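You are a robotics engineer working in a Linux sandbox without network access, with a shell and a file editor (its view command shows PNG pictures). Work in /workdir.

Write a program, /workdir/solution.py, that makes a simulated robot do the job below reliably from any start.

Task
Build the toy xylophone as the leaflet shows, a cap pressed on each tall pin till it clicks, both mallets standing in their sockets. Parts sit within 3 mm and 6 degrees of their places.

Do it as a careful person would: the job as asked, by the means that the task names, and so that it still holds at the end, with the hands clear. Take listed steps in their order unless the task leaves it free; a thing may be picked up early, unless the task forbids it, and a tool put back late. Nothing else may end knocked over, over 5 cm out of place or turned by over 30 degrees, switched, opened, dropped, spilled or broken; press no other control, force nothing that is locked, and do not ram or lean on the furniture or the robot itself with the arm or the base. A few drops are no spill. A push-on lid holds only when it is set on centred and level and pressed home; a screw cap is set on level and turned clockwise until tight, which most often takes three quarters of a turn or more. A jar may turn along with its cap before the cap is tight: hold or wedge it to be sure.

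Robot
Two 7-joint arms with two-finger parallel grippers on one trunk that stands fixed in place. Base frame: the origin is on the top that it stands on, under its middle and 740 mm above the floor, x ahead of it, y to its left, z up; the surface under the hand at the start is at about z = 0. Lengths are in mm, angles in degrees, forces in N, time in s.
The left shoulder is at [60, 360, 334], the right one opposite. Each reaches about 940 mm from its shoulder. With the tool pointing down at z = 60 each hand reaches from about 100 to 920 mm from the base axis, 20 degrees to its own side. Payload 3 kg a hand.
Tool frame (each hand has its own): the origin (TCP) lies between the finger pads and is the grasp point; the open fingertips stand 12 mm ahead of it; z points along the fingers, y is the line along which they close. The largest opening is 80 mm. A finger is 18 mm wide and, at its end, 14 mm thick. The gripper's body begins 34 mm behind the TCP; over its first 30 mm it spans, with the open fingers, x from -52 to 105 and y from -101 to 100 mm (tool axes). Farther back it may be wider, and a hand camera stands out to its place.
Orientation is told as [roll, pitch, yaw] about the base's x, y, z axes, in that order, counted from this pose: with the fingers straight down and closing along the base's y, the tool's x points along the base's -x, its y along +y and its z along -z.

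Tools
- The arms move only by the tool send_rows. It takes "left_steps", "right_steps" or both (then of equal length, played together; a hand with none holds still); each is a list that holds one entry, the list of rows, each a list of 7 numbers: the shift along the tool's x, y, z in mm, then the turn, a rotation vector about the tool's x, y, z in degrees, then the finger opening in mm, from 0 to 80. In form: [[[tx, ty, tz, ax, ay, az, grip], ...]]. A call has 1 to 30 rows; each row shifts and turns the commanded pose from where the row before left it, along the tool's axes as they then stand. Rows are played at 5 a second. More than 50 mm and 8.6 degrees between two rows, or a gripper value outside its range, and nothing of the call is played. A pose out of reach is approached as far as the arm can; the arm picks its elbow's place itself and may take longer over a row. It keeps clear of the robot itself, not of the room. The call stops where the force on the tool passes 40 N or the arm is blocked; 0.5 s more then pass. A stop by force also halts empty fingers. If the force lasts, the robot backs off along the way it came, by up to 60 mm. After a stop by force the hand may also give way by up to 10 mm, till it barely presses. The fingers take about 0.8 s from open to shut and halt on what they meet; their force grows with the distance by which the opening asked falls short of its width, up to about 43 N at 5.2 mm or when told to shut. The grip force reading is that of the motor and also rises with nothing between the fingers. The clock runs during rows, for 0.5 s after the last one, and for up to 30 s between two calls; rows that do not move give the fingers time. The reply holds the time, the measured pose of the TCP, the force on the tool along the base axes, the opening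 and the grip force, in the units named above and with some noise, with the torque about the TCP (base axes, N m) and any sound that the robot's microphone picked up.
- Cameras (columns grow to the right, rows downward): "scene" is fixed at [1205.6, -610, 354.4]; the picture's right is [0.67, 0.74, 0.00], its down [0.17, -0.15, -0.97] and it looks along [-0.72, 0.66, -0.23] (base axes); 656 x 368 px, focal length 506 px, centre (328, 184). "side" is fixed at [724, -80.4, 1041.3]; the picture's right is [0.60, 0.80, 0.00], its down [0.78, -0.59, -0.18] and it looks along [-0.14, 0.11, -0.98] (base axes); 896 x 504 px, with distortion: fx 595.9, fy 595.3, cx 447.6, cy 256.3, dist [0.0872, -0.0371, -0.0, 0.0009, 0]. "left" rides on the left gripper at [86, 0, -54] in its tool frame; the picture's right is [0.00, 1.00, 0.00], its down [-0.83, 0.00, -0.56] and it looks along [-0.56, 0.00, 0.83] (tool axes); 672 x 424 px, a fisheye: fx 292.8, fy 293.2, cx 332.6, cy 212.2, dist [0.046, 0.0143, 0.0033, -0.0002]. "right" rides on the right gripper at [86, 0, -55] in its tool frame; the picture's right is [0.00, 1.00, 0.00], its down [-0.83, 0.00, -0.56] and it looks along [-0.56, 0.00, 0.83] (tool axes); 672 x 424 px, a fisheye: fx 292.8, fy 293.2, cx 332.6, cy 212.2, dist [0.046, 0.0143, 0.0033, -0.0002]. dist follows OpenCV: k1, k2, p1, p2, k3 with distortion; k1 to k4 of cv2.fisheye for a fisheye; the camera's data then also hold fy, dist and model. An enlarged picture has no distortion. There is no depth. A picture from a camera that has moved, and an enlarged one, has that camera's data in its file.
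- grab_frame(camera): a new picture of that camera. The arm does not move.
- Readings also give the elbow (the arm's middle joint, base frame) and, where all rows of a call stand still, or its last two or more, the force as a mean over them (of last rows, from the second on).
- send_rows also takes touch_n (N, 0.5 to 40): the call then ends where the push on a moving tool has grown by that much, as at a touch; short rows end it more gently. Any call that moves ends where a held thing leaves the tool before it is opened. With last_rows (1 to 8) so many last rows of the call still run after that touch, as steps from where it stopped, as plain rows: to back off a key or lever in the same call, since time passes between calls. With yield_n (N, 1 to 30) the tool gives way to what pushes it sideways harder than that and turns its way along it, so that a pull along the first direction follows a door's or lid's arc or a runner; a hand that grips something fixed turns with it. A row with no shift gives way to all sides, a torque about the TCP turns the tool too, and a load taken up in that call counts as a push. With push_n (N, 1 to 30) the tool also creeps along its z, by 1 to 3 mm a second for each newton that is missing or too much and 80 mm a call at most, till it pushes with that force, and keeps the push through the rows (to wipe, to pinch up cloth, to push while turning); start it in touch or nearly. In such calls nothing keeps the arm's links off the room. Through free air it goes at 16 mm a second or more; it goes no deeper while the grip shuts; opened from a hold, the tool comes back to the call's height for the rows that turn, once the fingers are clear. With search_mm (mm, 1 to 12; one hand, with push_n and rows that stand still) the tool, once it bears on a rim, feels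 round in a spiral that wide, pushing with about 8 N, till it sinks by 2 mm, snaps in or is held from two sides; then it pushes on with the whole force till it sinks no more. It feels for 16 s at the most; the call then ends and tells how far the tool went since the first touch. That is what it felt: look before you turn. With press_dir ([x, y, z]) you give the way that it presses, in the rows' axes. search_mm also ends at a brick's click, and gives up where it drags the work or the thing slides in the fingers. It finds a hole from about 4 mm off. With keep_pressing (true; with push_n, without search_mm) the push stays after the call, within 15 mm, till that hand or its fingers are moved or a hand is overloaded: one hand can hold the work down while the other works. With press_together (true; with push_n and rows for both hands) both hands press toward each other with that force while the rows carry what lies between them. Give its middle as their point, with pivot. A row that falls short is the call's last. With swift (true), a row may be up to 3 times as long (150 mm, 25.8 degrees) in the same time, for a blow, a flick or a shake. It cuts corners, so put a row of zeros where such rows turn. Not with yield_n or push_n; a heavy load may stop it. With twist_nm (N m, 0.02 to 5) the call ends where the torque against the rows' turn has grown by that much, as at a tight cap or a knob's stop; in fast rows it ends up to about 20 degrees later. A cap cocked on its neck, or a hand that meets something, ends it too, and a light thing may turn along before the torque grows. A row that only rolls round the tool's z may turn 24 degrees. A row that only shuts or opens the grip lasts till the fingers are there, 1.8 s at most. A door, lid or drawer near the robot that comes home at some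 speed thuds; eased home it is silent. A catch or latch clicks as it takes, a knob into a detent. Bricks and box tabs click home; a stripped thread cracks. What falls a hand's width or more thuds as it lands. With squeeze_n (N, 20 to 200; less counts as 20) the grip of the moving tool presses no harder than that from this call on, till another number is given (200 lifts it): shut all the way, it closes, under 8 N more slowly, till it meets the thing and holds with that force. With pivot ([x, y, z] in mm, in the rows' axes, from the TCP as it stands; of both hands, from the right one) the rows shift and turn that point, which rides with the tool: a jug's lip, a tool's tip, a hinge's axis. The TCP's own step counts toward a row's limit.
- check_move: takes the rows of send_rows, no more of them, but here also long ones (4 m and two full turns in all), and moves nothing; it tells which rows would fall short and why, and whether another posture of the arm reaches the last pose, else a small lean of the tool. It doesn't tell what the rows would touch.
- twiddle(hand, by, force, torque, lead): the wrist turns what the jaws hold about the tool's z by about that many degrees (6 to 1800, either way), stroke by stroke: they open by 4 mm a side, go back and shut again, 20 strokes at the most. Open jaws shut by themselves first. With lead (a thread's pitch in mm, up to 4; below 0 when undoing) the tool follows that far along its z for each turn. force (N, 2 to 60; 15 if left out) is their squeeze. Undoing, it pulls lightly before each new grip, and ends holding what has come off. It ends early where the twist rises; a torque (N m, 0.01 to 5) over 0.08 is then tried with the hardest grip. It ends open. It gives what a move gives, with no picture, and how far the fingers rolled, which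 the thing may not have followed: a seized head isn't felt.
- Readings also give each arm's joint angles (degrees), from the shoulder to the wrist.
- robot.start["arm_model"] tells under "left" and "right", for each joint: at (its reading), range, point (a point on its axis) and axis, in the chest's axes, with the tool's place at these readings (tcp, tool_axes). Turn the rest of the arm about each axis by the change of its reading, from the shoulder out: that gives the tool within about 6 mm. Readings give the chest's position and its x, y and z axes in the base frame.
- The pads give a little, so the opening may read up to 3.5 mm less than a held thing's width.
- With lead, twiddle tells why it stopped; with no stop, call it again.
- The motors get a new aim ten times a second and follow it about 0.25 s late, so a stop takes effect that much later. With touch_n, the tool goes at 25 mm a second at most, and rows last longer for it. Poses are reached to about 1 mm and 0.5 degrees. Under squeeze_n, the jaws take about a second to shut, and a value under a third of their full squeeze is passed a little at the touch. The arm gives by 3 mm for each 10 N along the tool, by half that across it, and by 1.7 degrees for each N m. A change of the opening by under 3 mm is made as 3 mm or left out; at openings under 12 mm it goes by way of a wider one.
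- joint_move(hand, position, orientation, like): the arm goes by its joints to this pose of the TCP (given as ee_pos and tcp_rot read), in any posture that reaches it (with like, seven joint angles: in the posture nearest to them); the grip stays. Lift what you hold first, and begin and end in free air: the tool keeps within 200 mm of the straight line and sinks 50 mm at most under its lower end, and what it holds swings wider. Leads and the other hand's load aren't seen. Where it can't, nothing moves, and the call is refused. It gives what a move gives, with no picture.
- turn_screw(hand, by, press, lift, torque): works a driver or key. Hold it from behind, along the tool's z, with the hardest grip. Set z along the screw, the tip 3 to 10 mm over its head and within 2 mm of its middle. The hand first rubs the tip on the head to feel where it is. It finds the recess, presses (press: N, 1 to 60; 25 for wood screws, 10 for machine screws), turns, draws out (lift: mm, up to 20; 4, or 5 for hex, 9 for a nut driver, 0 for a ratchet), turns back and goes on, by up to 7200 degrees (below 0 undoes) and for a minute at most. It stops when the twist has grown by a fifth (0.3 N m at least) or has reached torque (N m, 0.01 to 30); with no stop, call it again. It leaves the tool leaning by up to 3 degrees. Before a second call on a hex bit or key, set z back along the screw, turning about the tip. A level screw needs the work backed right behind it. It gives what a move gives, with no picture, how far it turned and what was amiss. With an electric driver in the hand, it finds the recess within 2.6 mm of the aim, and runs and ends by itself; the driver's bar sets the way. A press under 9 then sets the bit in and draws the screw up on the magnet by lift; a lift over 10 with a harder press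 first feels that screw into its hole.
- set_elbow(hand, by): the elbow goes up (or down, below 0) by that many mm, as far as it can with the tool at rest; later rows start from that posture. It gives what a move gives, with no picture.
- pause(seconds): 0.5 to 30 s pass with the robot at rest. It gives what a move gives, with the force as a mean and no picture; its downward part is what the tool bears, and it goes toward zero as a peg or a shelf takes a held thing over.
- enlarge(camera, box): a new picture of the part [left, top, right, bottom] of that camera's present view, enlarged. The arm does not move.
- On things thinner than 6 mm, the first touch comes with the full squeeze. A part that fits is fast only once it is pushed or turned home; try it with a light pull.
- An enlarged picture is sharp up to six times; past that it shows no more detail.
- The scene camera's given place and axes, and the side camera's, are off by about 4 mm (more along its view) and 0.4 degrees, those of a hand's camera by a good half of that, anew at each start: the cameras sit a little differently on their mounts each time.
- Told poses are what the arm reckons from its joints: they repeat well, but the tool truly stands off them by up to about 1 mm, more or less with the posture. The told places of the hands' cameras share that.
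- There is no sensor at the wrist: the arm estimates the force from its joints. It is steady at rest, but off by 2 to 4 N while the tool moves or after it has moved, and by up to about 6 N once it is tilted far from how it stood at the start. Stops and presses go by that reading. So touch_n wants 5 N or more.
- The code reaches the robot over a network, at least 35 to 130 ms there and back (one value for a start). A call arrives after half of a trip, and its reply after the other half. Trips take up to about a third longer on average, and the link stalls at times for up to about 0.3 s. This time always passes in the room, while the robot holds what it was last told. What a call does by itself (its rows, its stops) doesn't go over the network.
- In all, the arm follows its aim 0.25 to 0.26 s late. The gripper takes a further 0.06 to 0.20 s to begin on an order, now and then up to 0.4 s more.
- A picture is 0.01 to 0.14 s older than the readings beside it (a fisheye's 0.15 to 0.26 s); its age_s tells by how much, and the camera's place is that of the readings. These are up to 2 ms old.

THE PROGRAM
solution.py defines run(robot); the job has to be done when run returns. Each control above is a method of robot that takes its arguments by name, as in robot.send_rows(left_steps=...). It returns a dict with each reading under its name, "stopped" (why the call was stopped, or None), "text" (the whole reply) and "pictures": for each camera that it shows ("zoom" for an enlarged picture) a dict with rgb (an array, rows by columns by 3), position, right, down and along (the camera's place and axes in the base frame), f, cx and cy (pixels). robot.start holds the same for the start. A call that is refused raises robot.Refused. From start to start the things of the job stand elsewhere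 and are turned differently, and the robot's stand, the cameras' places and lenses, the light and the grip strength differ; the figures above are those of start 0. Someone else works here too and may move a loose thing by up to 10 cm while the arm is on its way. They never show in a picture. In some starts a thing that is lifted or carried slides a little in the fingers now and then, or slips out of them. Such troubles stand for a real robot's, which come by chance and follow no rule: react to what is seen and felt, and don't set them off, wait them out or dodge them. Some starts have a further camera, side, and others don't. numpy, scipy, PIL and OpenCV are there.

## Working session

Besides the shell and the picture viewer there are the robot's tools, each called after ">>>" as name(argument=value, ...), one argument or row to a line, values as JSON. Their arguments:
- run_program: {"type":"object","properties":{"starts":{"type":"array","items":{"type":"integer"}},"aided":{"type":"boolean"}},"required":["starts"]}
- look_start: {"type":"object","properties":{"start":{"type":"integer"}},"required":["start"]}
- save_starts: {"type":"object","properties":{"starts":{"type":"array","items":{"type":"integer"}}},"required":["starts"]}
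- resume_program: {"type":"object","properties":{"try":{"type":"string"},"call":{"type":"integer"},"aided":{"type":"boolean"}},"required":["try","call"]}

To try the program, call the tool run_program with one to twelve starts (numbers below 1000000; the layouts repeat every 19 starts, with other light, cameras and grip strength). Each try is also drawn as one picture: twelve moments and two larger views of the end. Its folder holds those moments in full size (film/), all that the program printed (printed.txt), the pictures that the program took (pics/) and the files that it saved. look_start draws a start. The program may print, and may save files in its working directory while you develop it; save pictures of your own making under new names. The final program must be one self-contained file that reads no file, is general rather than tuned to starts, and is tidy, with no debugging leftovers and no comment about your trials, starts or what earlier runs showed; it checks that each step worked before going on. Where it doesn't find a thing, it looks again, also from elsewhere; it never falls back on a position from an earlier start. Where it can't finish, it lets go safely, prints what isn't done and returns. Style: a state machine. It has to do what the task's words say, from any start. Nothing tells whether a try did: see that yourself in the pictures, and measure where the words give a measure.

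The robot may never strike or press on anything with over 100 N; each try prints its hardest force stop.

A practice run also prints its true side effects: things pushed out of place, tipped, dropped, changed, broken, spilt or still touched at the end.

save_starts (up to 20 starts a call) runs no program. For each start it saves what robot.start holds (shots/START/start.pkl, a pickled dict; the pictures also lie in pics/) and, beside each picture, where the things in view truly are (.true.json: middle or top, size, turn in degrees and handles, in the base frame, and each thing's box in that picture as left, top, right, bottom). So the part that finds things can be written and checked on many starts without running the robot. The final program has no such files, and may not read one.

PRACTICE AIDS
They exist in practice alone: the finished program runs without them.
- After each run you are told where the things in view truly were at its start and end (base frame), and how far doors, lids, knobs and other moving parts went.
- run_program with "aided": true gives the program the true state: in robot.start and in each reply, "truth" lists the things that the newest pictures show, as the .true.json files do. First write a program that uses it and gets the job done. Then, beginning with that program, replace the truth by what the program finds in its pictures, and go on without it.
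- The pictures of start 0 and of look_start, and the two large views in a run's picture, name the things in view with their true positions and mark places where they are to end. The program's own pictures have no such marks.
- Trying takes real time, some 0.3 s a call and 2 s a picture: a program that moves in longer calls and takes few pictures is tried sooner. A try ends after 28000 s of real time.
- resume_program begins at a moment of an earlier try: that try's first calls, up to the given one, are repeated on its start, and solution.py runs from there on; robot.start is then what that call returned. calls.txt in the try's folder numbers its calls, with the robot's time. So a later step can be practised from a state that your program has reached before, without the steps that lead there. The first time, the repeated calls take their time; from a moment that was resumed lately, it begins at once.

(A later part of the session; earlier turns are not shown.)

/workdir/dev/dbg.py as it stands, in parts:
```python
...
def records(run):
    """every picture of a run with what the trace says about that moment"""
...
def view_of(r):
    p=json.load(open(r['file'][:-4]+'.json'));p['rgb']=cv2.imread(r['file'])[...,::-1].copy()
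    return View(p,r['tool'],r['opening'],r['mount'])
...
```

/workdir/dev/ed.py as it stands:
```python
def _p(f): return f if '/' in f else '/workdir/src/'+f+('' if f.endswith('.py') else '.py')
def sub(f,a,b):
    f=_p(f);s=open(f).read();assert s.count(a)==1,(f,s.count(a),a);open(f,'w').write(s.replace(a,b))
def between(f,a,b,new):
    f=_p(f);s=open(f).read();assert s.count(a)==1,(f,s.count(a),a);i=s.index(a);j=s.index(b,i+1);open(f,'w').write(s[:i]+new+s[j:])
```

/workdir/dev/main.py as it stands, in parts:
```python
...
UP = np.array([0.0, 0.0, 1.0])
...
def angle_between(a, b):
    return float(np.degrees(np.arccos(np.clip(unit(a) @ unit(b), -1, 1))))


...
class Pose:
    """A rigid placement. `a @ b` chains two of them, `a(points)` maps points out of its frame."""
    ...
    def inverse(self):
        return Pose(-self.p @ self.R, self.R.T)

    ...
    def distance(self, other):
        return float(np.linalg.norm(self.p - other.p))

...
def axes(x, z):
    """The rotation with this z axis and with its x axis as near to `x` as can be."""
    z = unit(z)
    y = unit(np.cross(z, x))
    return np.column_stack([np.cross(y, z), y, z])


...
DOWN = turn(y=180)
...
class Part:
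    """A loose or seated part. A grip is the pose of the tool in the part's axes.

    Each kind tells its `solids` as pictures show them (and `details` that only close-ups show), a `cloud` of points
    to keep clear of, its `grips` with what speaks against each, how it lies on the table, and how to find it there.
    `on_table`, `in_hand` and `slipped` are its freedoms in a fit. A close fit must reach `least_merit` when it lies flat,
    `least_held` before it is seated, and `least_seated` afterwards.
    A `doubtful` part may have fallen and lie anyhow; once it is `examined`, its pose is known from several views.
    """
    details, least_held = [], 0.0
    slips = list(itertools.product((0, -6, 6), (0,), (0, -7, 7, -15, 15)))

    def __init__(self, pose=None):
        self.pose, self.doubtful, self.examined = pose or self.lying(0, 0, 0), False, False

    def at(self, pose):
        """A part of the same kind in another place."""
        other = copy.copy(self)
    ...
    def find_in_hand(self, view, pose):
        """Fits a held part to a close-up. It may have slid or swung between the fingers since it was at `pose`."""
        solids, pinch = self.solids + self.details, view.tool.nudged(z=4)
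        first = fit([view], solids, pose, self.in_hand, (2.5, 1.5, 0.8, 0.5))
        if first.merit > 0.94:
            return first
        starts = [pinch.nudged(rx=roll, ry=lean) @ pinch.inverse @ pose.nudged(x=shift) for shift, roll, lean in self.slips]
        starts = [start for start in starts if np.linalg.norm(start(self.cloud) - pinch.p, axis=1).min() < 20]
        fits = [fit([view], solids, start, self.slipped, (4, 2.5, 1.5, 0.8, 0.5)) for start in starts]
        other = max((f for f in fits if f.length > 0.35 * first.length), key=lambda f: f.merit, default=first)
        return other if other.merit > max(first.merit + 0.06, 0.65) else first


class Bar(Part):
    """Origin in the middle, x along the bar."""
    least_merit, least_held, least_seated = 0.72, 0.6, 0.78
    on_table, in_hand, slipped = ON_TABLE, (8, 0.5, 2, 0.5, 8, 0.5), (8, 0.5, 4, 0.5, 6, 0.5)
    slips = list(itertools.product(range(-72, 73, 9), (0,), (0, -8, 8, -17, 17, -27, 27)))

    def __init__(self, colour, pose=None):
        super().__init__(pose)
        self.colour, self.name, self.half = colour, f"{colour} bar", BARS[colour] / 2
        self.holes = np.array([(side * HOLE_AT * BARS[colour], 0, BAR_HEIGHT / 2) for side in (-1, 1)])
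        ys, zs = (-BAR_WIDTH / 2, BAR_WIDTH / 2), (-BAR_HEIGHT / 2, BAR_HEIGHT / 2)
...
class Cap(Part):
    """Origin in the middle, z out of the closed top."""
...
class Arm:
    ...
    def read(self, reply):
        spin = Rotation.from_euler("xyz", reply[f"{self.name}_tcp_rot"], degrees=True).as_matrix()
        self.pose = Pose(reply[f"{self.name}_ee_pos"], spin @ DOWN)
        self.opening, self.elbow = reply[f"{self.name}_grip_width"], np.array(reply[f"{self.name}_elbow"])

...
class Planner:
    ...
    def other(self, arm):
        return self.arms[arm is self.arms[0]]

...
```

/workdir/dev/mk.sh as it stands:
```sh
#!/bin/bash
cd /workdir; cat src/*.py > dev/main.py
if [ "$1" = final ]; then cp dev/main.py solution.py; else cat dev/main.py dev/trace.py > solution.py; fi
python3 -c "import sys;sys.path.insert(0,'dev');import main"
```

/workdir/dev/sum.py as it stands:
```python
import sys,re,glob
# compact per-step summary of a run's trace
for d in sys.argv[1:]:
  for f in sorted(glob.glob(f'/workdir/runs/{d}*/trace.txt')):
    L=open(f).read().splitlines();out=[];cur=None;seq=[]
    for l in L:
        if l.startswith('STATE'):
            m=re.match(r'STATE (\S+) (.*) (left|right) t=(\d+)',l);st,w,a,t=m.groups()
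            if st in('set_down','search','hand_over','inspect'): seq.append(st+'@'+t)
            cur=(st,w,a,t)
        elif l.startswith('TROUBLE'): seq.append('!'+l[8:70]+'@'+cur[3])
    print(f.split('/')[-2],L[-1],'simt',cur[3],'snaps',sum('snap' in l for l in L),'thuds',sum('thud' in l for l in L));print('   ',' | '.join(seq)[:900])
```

View /workdir/v/a.png

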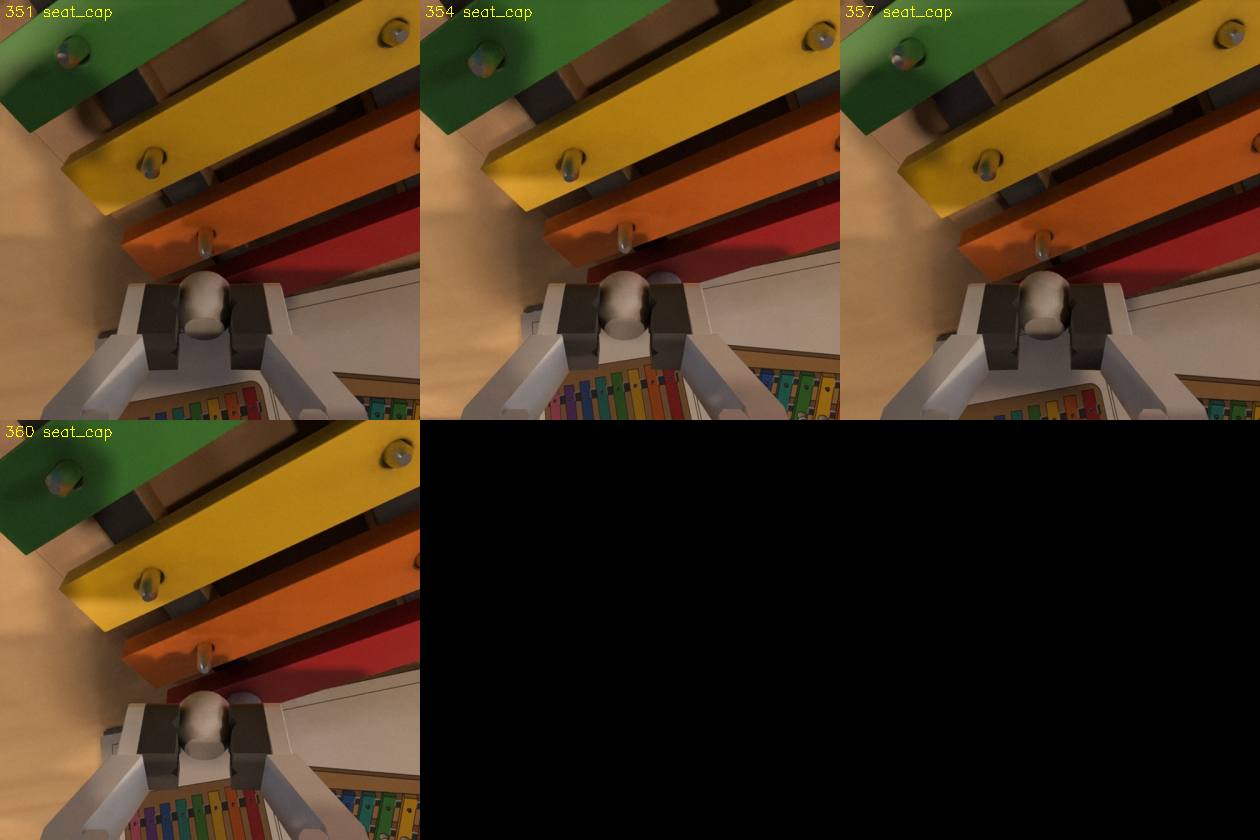

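```bash
cd /workdir/dev; cat > t58.py <<'EOF'
import re,glob,numpy as np,collections
rows=[]
for f in sorted(glob.glob('/workdir/runs/0[23]*/trace.txt')):
    run=f.split('/')[-2]
    if run<'024': continue
    cur=[];st=None;call=None
    for l in open(f):
        m=re.match(r'    fit find_in_hand (\[.*?\]) y\S+ t(\S+) d (\[.*?\]) .*n(\d+) s(\S+) f(\S+) b(\S+)',l)
        if m: cur.append(((float(m[5])+2*float(m[7]))/3,np.array(eval(m[1])),float(m[2]),int(m[4])));continue
        if cur:
            first=cur[0];best=max([c for c in cur[1:] if c[3]>.35*first[3]],default=(0,),key=lambda c:c[0])
            kind='bar' if st[1].startswith('the') else 'cap' if 'a cap' in st[1] else 'mallet'
            if best[0]>max(first[0]+.06,.65): rows.append((kind,best[0]-first[0],run,call,st[0],'first %.2f best %.2f'%(first[0],best[0]),'moved %.1f tilt %.1f->%.1f n%d'%(np.linalg.norm(best[1]-first[1]),first[2],best[2],best[3])))
            cur=[]
        m=re.match(r'STATE (\S+) (.*) (left|right) t=',l)
        if m: st=m.groups()
        m=re.match(r'  #(\d+) enlarge',l)
        if m: call=int(m.group(1))
for r in sorted(rows):
    if r[0]!='bar' or r[1]<.2: print(r[0],'%.2f'%r[1],*r[2:])
EOF
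python3 t58.py
```

```text
bar 0.07 032_start83 175 seat_bar first 0.84 best 0.91 moved 73.7 tilt 2.2->3.5 n86
bar 0.07 032_start83 261 deliver first 0.82 best 0.89 moved 0.4 tilt 1.2->0.3 n120
bar 0.07 032_start92 142 seat_bar first 0.88 best 0.96 moved 74.1 tilt 1.6->4.2 n75
bar 0.08 032_start72 114 seat_bar first 0.87 best 0.95 moved 0.0 tilt 2.2->2.3 n143
bar 0.09 032_start84 324 seat_bar first 0.91 best 1.00 moved 67.8 tilt 2.3->31.3 n129
bar 0.11 032_start84 147 seat_bar first 0.88 best 0.99 moved 67.4 tilt 2.2->31.7 n126
cap 0.07 032_start70 395 seat_cap first 0.91 best 0.98 moved 3.3 tilt 0.5->0.4 n36
cap 0.07 032_start83 591 deliver first 0.93 best 1.00 moved 1.6 tilt 0.4->0.4 n34
cap 0.08 032_start67 490 deliver first 0.92 best 1.00 moved 0.9 tilt 0.0->0.2 n37
cap 0.08 032_start74 357 seat_cap first 0.78 best 0.86 moved 5.6 tilt 0.4->5.9 n35
cap 0.08 032_start76 362 seat_cap first 0.89 best 0.97 moved 0.7 tilt 0.3->0.4 n35
cap 0.08 032_start72 364 deliver first 0.90 best 0.98 moved 0.4 tilt 0.3->0.5 n33
cap 0.08 032_start83 714 seat_cap first 0.92 best 1.00 moved 0.5 tilt 0.2->0.3 n36
cap 0.08 032_start92 390 seat_cap first 0.92 best 1.00 moved 0.1 tilt 0.0->0.3 n36
cap 0.09 032_start70 534 deliver first 0.91 best 1.00 moved 0.7 tilt 0.1->0.2 n35
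cap 0.09 032_start92 606 seat_cap first 0.91 best 1.00 moved 3.4 tilt 0.4->0.5 n37
cap 0.09 032_start70 430 seat_cap first 0.89 best 0.98 moved 3.3 tilt 0.4->0.0 n36
cap 0.09 032_start76 482 seat_cap first 0.91 best 1.00 moved 0.6 tilt 0.3->0.3 n35
cap 0.09 032_start76 558 deliver first 0.88 best 0.97 moved 1.1 tilt 0.0->0.3 n34
cap 0.10 032_start84 468 seat_cap first 0.85 best 0.95 moved 3.2 tilt 0.3->0.6 n35
cap 0.11 032_start71 614 deliver first 0.77 best 0.88 moved 1.0 tilt 0.1->0.1 n36
cap 0.11 032_start72 567 seat_cap first 0.77 best 0.87 moved 1.7 tilt 0.3->0.6 n36
cap 0.11 032_start83 555 seat_cap first 0.86 best 0.97 moved 0.5 tilt 0.2->0.2 n37
cap 0.12 032_start84 465 deliver first 0.79 best 0.90 moved 0.8 tilt 0.0->0.1 n36
cap 0.13 032_start98 791 deliver first 0.71 best 0.84 moved 0.4 tilt 0.2->0.5 n33
cap 0.13 032_start76 529 seat_cap first 0.79 best 0.92 moved 2.7 tilt 0.2->0.5 n36
cap 0.13 032_start84 471 seat_cap first 0.87 best 1.00 moved 1.8 tilt 0.4->0.2 n35
cap 0.14 032_start70 359 deliver first 0.86 best 1.00 moved 1.0 tilt 0.0->0.1 n37
cap 0.15 032_start92 508 deliver first 0.79 best 0.94 moved 0.8 tilt 0.0->0.3 n36
cap 0.15 032_start74 360 seat_cap first 0.74 best 0.89 moved 5.9 tilt 0.2->6.4 n34
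cap 0.17 032_start74 351 seat_cap first 0.79 best 0.96 moved 5.2 tilt 0.3->6.2 n35
cap 0.17 032_start76 419 deliver first 0.72 best 0.89 moved 0.5 tilt 0.0->0.2 n36
cap 0.18 032_start74 368 seat_cap first 0.79 best 0.97 moved 5.6 tilt 0.2->6.5 n36
cap 0.19 032_start74 315 deliver first 0.81 best 1.00 moved 0.5 tilt 0.1->0.2 n35
cap 0.20 032_start74 319 seat_cap first 0.59 best 0.79 moved 1.0 tilt 0.2->0.3 n34
cap 0.21 032_start92 539 deliver first 0.67 best 0.88 moved 0.8 tilt 0.3->0.2 n35
cap 0.22 032_start70 508 seat_cap first 0.78 best 1.00 moved 1.8 tilt 0.2->0.2 n35
cap 0.22 032_start84 638 deliver first 0.74 best 0.96 moved 1.0 tilt 0.0->0.2 n35
cap 0.28 032_start92 464 deliver first 0.72 best 1.00 moved 0.7 tilt 0.0->0.1 n34
cap 0.32 032_start92 387 deliver first 0.60 best 0.92 moved 0.9 tilt 0.0->0.1 n36
cap 0.33 032_start71 642 deliver first 0.67 best 1.00 moved 0.7 tilt 0.1->0.1 n32
cap 0.33 032_start92 572 deliver first 0.64 best 0.97 moved 0.9 tilt 0.0->0.0 n34
cap 0.35 032_start76 359 deliver first 0.59 best 0.94 moved 0.9 tilt 0.0->0.1 n32
cap 0.37 032_start74 354 seat_cap first 0.57 best 0.94 moved 5.9 tilt 0.2->6.5 n34
cap 0.40 032_start67 447 deliver first 0.60 best 1.00 moved 0.5 tilt 0.0->0.2 n37
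cap 0.42 032_start92 433 deliver first 0.52 best 0.95 moved 0.8 tilt 0.0->0.2 n33
cap 0.45 032_start71 581 deliver first 0.52 best 0.97 moved 1.2 tilt 0.0->0.2 n33
mallet 0.06 032_start68 669 seat_mallet first 0.74 best 0.80 moved 1.2 tilt 89.5->89.5 n147
mallet 0.08 032_start68 672 seat_mallet first 0.79 best 0.87 moved 0.2 tilt 89.9->89.7 n145
```

```bash
cd /workdir/dev; cat > t59.py <<'EOF'
import re,glob,numpy as np,sys
# per cap step: chosen grip offsets (tool frame) and what followed
from dbg import Pose,Rotation,DOWN
for f in sorted(glob.glob('/workdir/runs/%s*/trace.txt'%sys.argv[1])):
    run=f.split('/')[-2];cur=[];st=None;out=[];tool=None;flag=False
    for l in open(f):
        m=re.match(r'    fit find_in_hand (\[.*?\]) y\S+ t(\S+) d (\[.*?\]) .*n(\d+) s(\S+) f(\S+) b(\S+)',l)
        if m: cur.append(((float(m[5])+2*float(m[7]))/3,np.array(eval(m[1])),float(m[2]),int(m[4])));continue
        if cur:
            first=cur[0];best=max([c for c in cur[1:] if c[3]>.35*first[3]],default=(0,),key=lambda c:c[0])
            use=best if best[0]>max(first[0]+.06,.65) else first
            if 'a cap' in st[1]:
                q=tool.inverse(use[1]);out.append('#%d(%.1f,%.1f,%.1f)%.2f%s'%(call,*q,use[0],'' if use is first else '*'))
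                if use is not first and np.linalg.norm(use[1]-first[1])>1.5: flag=True
            cur=[]
        m=re.match(r'  #\d+ (?:send|set_|join) (l|r) .*-> (\[.*?\]) (\[.*?\]) w (\S+)',l)
        if m: tool=Pose(eval(m[2]),Rotation.from_euler('xyz',eval(m[3]),degrees=True).as_matrix()@DOWN)
        if 'search_mm' in l and 'a cap' in st[1]: out.append('SEARCH');flag=True
        m=re.match(r'STATE (\S+) (.*) (left|right) t=',l)
        if m:
            st=m.groups()
            if st[0]=='check_seat':
                if flag: print(run[2:],*out)
                out=[];flag=False
        m=re.match(r'  #(\d+) enlarge',l)
        if m: call=int(m.group(1))
EOF
python3 t59.py 032; python3 t50.py 032_start83:175 032_start92:142 032_start84:324 032_start84:147 032_start70:395 032_start92:606 032_start70:430 032_start84:468; cat t50.py
```

```text
2_start70 #392(-0.8,-0.1,8.4)0.94 #395(2.0,-0.1,6.5)0.98* #398(1.3,-0.0,6.5)0.98 SEARCH
2_start70 #427(1.0,0.1,8.0)0.95 #430(3.6,0.1,6.2)0.98* SEARCH
2_start70 #505(-0.7,0.1,8.3)1.00 #508(0.5,0.3,7.3)1.00*
2_start72 #564(-0.9,0.1,7.3)0.98 #567(-0.2,-0.3,6.3)0.87*
2_start74 #347(-0.5,-0.1,8.5)0.97 #351(-4.3,-0.5,12.0)0.96* #354(0.0,-0.4,8.0)0.94* #357(-3.9,-0.3,11.8)0.86* #360(0.3,-0.3,7.8)0.89* #365(0.8,-0.2,7.8)0.79 #368(-3.4,-0.4,11.5)0.97* #371(-3.7,-0.4,11.6)0.60 SEARCH
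2_start76 #526(-0.9,-0.0,7.9)0.98 #529(1.3,-0.7,6.4)0.92* SEARCH
2_start83 #591(0.5,0.3,7.0)1.00* #594(0.6,0.3,7.0)1.00
2_start83 #711(-0.2,0.1,8.0)0.87 #714(0.7,0.4,7.7)1.00* SEARCH
2_start84 #465(0.2,-0.5,7.7)0.90* #468(2.9,0.1,5.9)0.95* #471(1.7,-0.0,6.9)1.00* SEARCH
2_start92 #603(-0.3,0.2,8.3)0.94 #606(1.9,0.3,6.5)1.00* SEARCH
from dbg import *
import sys
ims=[]
for a in sys.argv[1:]:
    run,c=a.split(':');r=[r for r in records(run) if r['call']==int(c)][0]
    im=cv2.imread(r['file'])[...,::-1].copy();im=cv2.resize(im,None,fx=400/im.shape[0],fy=400/im.shape[0],interpolation=cv2.INTER_AREA)
    cv2.putText(im,'%s %s'%(a,r['state']),(4,16),0,.5,(255,255,0),1);ims.append(im)
save(ims,4)
```

View /workdir/v/a.png

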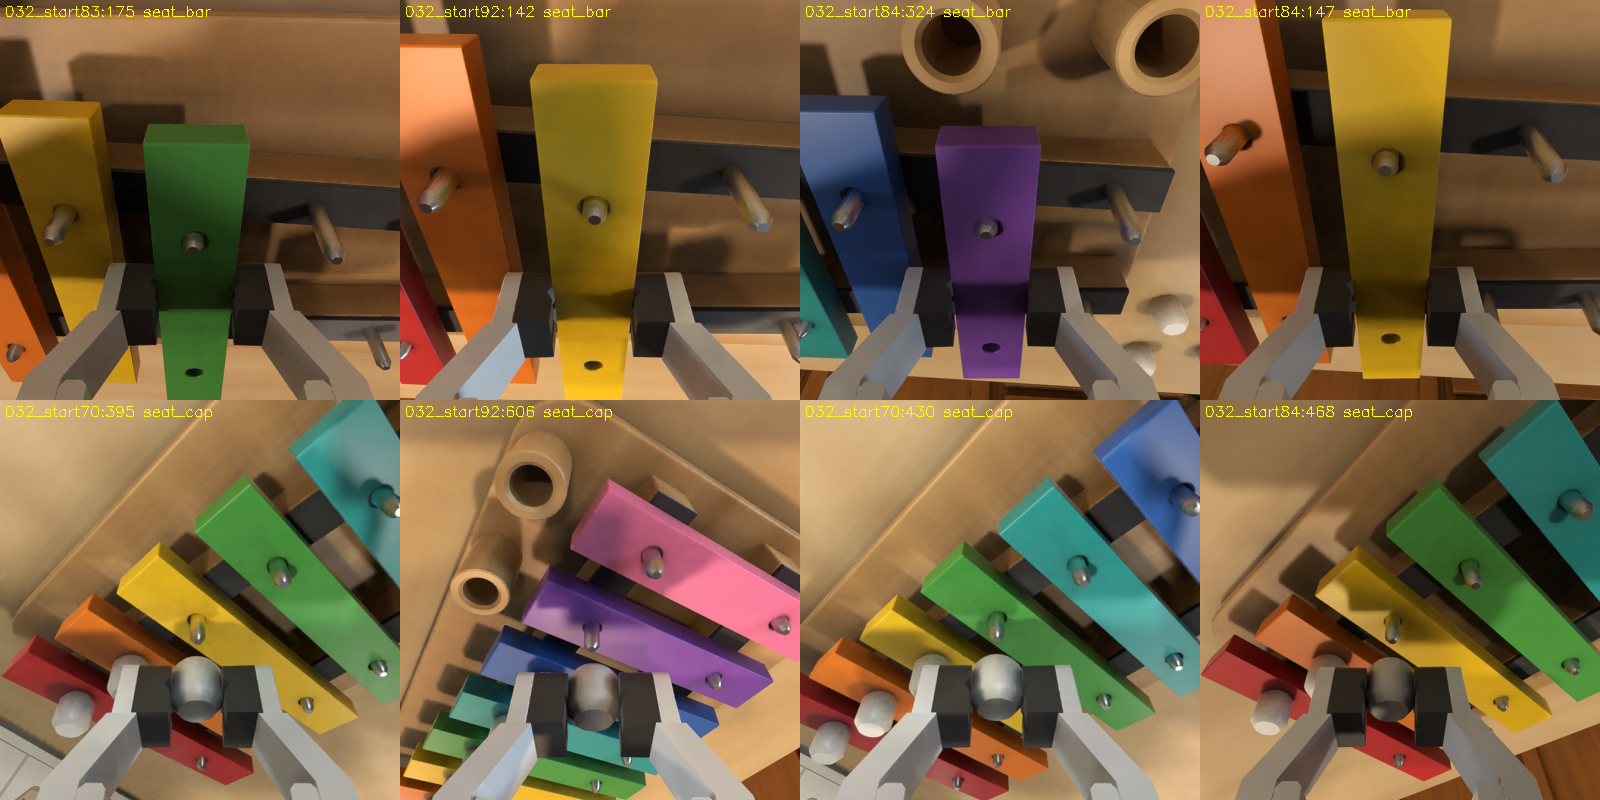

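```bash
cd /workdir/dev; cat > e.py <<'EOF'
from ed import *
sub('d_parts','''        """Fits a held part to a close-up. It may have slid or swung between the fingers since it was at `pose`."""
        solids, pinch''','''        """Fits a held part to a close-up. It may have slid or swung between the fingers since it was at `pose`,
        but a fit loses `slip_doubt` of its merit for each mm that it lies from there."""
        def credit(seen):
            return seen.merit - self.slip_doubt * seen.pose.distance(pose)

        solids, pinch''')
sub('d_parts','''        other = max((f for f in fits if f.length > 0.35 * first.length), key=lambda f: f.merit, default=first)
        return other if other.merit > max(first.merit + 0.06, 0.65) else first''','''        other = max((f for f in fits if f.length > 0.35 * first.length and f.merit > 0.65), key=credit, default=first)
        return other if credit(other) > credit(first) + 0.06 else first''')
sub('d_parts','details, least_held = [], 0.0','details, least_held, slip_doubt = [], 0.0, 0.05')
sub('d_parts','least_merit, least_held, least_seated = 0.72, 0.6, 0.78','least_merit, least_held, least_seated, slip_doubt = 0.72, 0.6, 0.78, 0.002')
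EOF
python3 e.py; ./mk.sh; sed -i 's/if r\[0\]!=.bar. or r\[1\]<.2:/if r[0]=="bar":/' t58.py; python3 t58.py; cat t55.py | head -40; cat slips.py | head -30
```

```text
bar 0.07 032_start83 175 seat_bar first 0.84 best 0.91 moved 73.7 tilt 2.2->3.5 n86
bar 0.07 032_start83 261 deliver first 0.82 best 0.89 moved 0.4 tilt 1.2->0.3 n120
bar 0.07 032_start92 142 seat_bar first 0.88 best 0.96 moved 74.1 tilt 1.6->4.2 n75
bar 0.08 032_start72 114 seat_bar first 0.87 best 0.95 moved 0.0 tilt 2.2->2.3 n143
bar 0.09 032_start84 324 seat_bar first 0.91 best 1.00 moved 67.8 tilt 2.3->31.3 n129
bar 0.11 032_start84 147 seat_bar first 0.88 best 0.99 moved 67.4 tilt 2.2->31.7 n126
bar 0.54 032_start98 267 deliver first 0.40 best 0.95 moved 13.1 tilt 4.1->15.0 n133
from dbg import *
ims=[]
for a in '031_start75:150 031_start75:153 020_start3:294 031_start79:215 026_start3:346 022_start55:63 030_start12:62 031_start63:431 031_start63:434 031_start63:600 030_start8:422'.split():
    run,c=a.split(':');r=[r for r in records(run) if r['call']==int(c)][0];v=view_of(r)
    L=open(f'/workdir/runs/{run}/trace.txt').read().splitlines();i=[k for k,l in enumerate(L) if l.startswith('  #%s enl'%c)][0]
    m=re.match(r'    fit find_in_hand (\[.*?\]) y(\S+) t(\S+) d (\[.*?\]) (\[.*?\])',L[i+1])
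    g=[l for l in L[:i] if l.startswith('    way')][-1];mg=re.search(r'grip (\[.*?\]) y(\S+) t(\S+)',g);gp=ast.literal_eval(mg.group(1));gy=float(mg.group(2));gt=float(mg.group(3))
    bar=Bar(r['words'].split()[1])
    cands=[Pose(gp,tool_over(0,0,gy+180,s*gt).R) for s in(1,-1)]
    pose=min((v.tool@g.inverse for g in cands),key=lambda p:p.distance(Pose(ast.literal_eval(m.group(1)))))
    t0=time.time();f=bar.find_in_hand(v,pose);d=pose.inverse@f.pose
    print(a,'merit %.2f n%d'%(f.merit,f.length),d.p.round(1),turn_of(d.R).round(1),'%.1fs'%(time.time()-t0))
    im=canvas(v,1);draw(im,v,bar.solids,f.pose,z=1);ims.append(cv2.resize(im,(450,450),interpolation=cv2.INTER_AREA))
save(ims,4)
import sys,re,glob,ast,numpy as np
for d in sys.argv[1:]:
  for f in sorted(glob.glob(f'/workdir/runs/{d}*/trace.txt')):
    L=open(f).read().splitlines();out=[];i=0
    while i<len(L):
        l=L[i]
        if l.startswith('STATE'): st=l[6:]
        if 'fit measure_grip' in l:
            j=i
            while 'fit measure_grip' in L[j]: j+=1
            m=re.search(r' d (\[.*?\]) (\[.*?\]) n\d+ s(\S+)',l);d=np.array(ast.literal_eval(m.group(1)));r=np.array(ast.literal_eval(m.group(2)))
            if abs(d).max()>1.8 or abs(r).max()>2.5 or float(m.group(3))<.65: out.append('%s %s %s %s s%s'%(L[i-1].split()[0],st[:24],d.round(1).tolist(),r.round(0).tolist(),m.group(3)))
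            i=j;continue
        i+=1
    print(f.split('/')[-2]);[print('   ',o) for o in out[:8]]
```

```bash
cd /workdir/dev; python3 t55.py; cat > t60.py <<'EOF'
from dbg import *
from multiprocessing import Pool
def one(run):
    out=[];grip=None;words=None;line=[]
    L=open(f'/workdir/runs/{run}/trace.txt').read().splitlines()
    R=records(run)
    for r in R:
        if not('a cap' in r['words'] and r['zoom']): continue
        if r['state']=='grasp':
            if line: out.append(line)
            line=[];grip=None;continue
        if r['state'] not in('deliver','seat_cap'): continue
        i=[k for k,l in enumerate(L) if l.startswith('  #%d enl'%r['call'])][0]
        m=re.match(r'    fit find_in_hand (\[.*?\]) y(\S+) t(\S+) d (\[.*?\]) (\[.*?\])',L[i+1])
        if not m: continue
        t=r['tool']
        if grip is None:
            if float(m[3])>3: continue
            Rm=axes(t.R[:,0],UP);pose=Pose(np.array(eval(m[1]))-Rm@np.array(eval(m[4])),Rm)
        else:
            pose=t@grip.inverse;pose=Pose(pose.p,axes(t.R[:,0],pose.R[:,2]))
        f=Cap().find_in_hand(view_of(r),pose)
        if f.support>.5: grip=f.pose.inverse@t
        line.append((run,r['call'],t.inverse(f.pose.p).round(1),round(f.merit,2),round(angle_between(f.pose.R[:,2],-t.R[:,2]),1)))
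    if line: out.append(line)
    return out
runs=[r for r in sorted(os.listdir('/workdir/runs')) if r[:3] in sys.argv[1:]]
with Pool(4) as p: res=sum(p.map(one,runs),[])
sp=np.array([np.ptp([x[2] for x in l],axis=0) for l in res if len(l)>1]);print(len(sp),np.percentile(sp,[50,90,99,100],axis=0).round(1))
for l in res:
    if np.ptp([x[2] for x in l],axis=0).max()>1.2 or min(x[3] for x in l)<.65: print(l[0][0],*['#%d %s %.2f t%.1f'%x[1:] for x in l])
EOF
nproc; time python3 t60.py 032 031
```

```text
031_start75:150 merit 1.00 n78 [-63.7  -0.4  -1.7] [ 0.  -2.9 -0.2] 3.1s
031_start75:153 merit 0.91 n68 [-67.4   0.1   2.3] [ 0.   4.4 -0.2] 3.3s
020_start3:294 merit 0.94 n110 [  0.9  -1.4 -16.1] [ -0.3 -16.9   1.1] 1.8s
031_start79:215 merit 1.00 n141 [ 1.  -1.5 -9.5] [ -0.2 -10.8   1.2] 1.7s
026_start3:346 merit 0.93 n126 [ 0.6 -1.1 -7.6] [ 0.  -7.8  0.6] 1.9s
022_start55:63 merit 1.00 n175 [-0.6  0.2 -4.3] [-0.  -0.3 -0.3] 3.3s
030_start12:62 merit 0.76 n170 [0.3 1.  0.6] [-0.1  0.2 -0.2] 3.3s
031_start63:431 merit 0.74 n69 [ 47.7   0.  -15.8] [ 0.  20.2 -0.1] 3.3s
031_start63:434 merit 0.29 n76 [-0.5  0.   0.5] [ 0. -0.  0.] 3.1s
031_start63:600 merit 0.00 n74 [0. 0. 0.] [0. 0. 0.] 3.1s
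030_start8:422 merit 0.88 n62 [ 5.  -0.6 -3.2] [ 0.  -4.3  0.4] 2.2s
2
176 [[0.3 0.1 0. ]
 [0.7 0.2 0.1]
 [1.4 0.6 1. ]
 [5.1 0.7 2.7]]
031_start58 #597 [-0.7  0.1  6.5] 0.96 t0.3 #600 [0.8 0.1 6.6] 0.97 t0.3
031_start63 #888 [ 7.1 -0.4 10.2] 0.70 t7.8 #891 [ 7.8 -0.3 10.1] 0.52 t7.8 #899 [ 6.9 -0.3 10.2] 0.64 t7.8
031_start63 #953 [-7.3 -0.   5.6] 0.89 t14.9 #956 [-7.3 -0.1  6.5] 0.65 t23.1 #964 [-7.3 -0.1  6.5] 0.00 t23.1
031_start63 #1003 [-1.2 -0.1  7.6] 0.54 t0.2 #1006 [-1.1 -0.1  7.6] 0.30 t0.2
031_start63 #1057 [-0.4 -0.   8.2] 0.00 t0.2 #1061 [-5.5 -0.3  5.5] 1.00 t15.2
031_start63 #1096 [-0.2 -0.   7.8] 0.00 t0.0
031_start73 #581 [-0.4  0.1  7.5] 1.00 t0.2 #584 [0.9 0.2 7.5] 1.00 t0.2
real	0m25.648s
user	0m47.390s
sys	0m2.043s
```

```bash
cd /workdir/dev; python3 t50.py 031_start63:888 031_start63:891 031_start63:953 031_start63:956 031_start63:1003 031_start63:1057 031_start63:1061 031_start63:1096; python3 sum.py 031_start63; python3 t59.py 031_start63
```

```text
031_start63 END real 2997 cpu 317 done 18 troubles 7 simt 1633 snaps 8 thuds 0
    !the left camera's views of the frame do not agree@24 | !the left camera's views of the frame do not agree@87 | !the left camera's views of the frame do not agree@148 | !the left camera's views of the frame do not agree@210 | !the left camera's views of the frame do not agree@271 | !the red bar does not lie between the fingers as it should@377 | !the orange bar does not lie between the fingers as it should@457 | !the yellow bar does not lie between the fingers as it should@532 | !the green bar does not lie between the fingers as it should@610 | !the blue bar does not lie between the fingers as it should@729 | !the purple bar does not lie between the fingers as it should@814 | set_down@852 | !the cap is not where it was@1003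 | set_down@1403 | hand_over@1529 | hand_over@1594 | inspect@1631
1_start63 #888(-2.1,-0.0,8.0)0.47 #891(0.5,0.0,6.6)0.78 #899(4.0,0.1,4.6)0.93 SEARCH
1_start63 #953(-1.6,0.1,8.1)0.57 #956(1.5,-0.1,6.3)0.87 #964(4.0,-0.2,4.8)1.00 SEARCH
1_start63 #1003(-2.4,-0.1,7.5)0.62 #1006(1.6,-0.3,5.4)0.91 SEARCH
1_start63 #1057(-2.3,-0.0,8.2)0.68 #1061(0.8,-0.2,6.3)0.89 SEARCH
```

View /workdir/v/a.png

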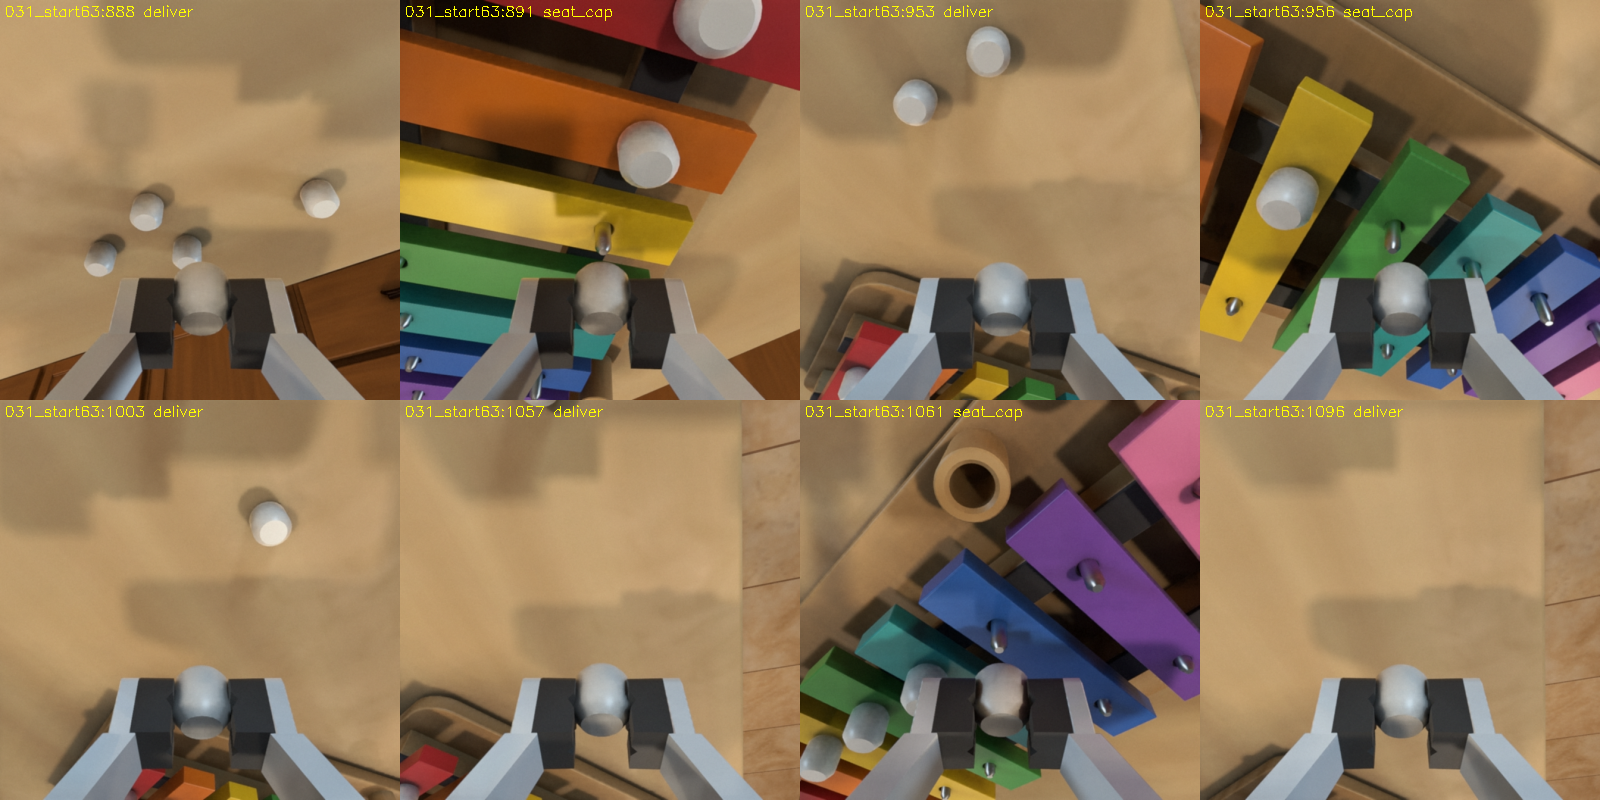

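```bash
cd /workdir; rm -rf /tmp/src_bak5; cp -r src /tmp/src_bak5; dev/mk.sh; df -h /workdir | tail -1
```

```text
/dev/vda        252G  7.4G   74G  10% /
```

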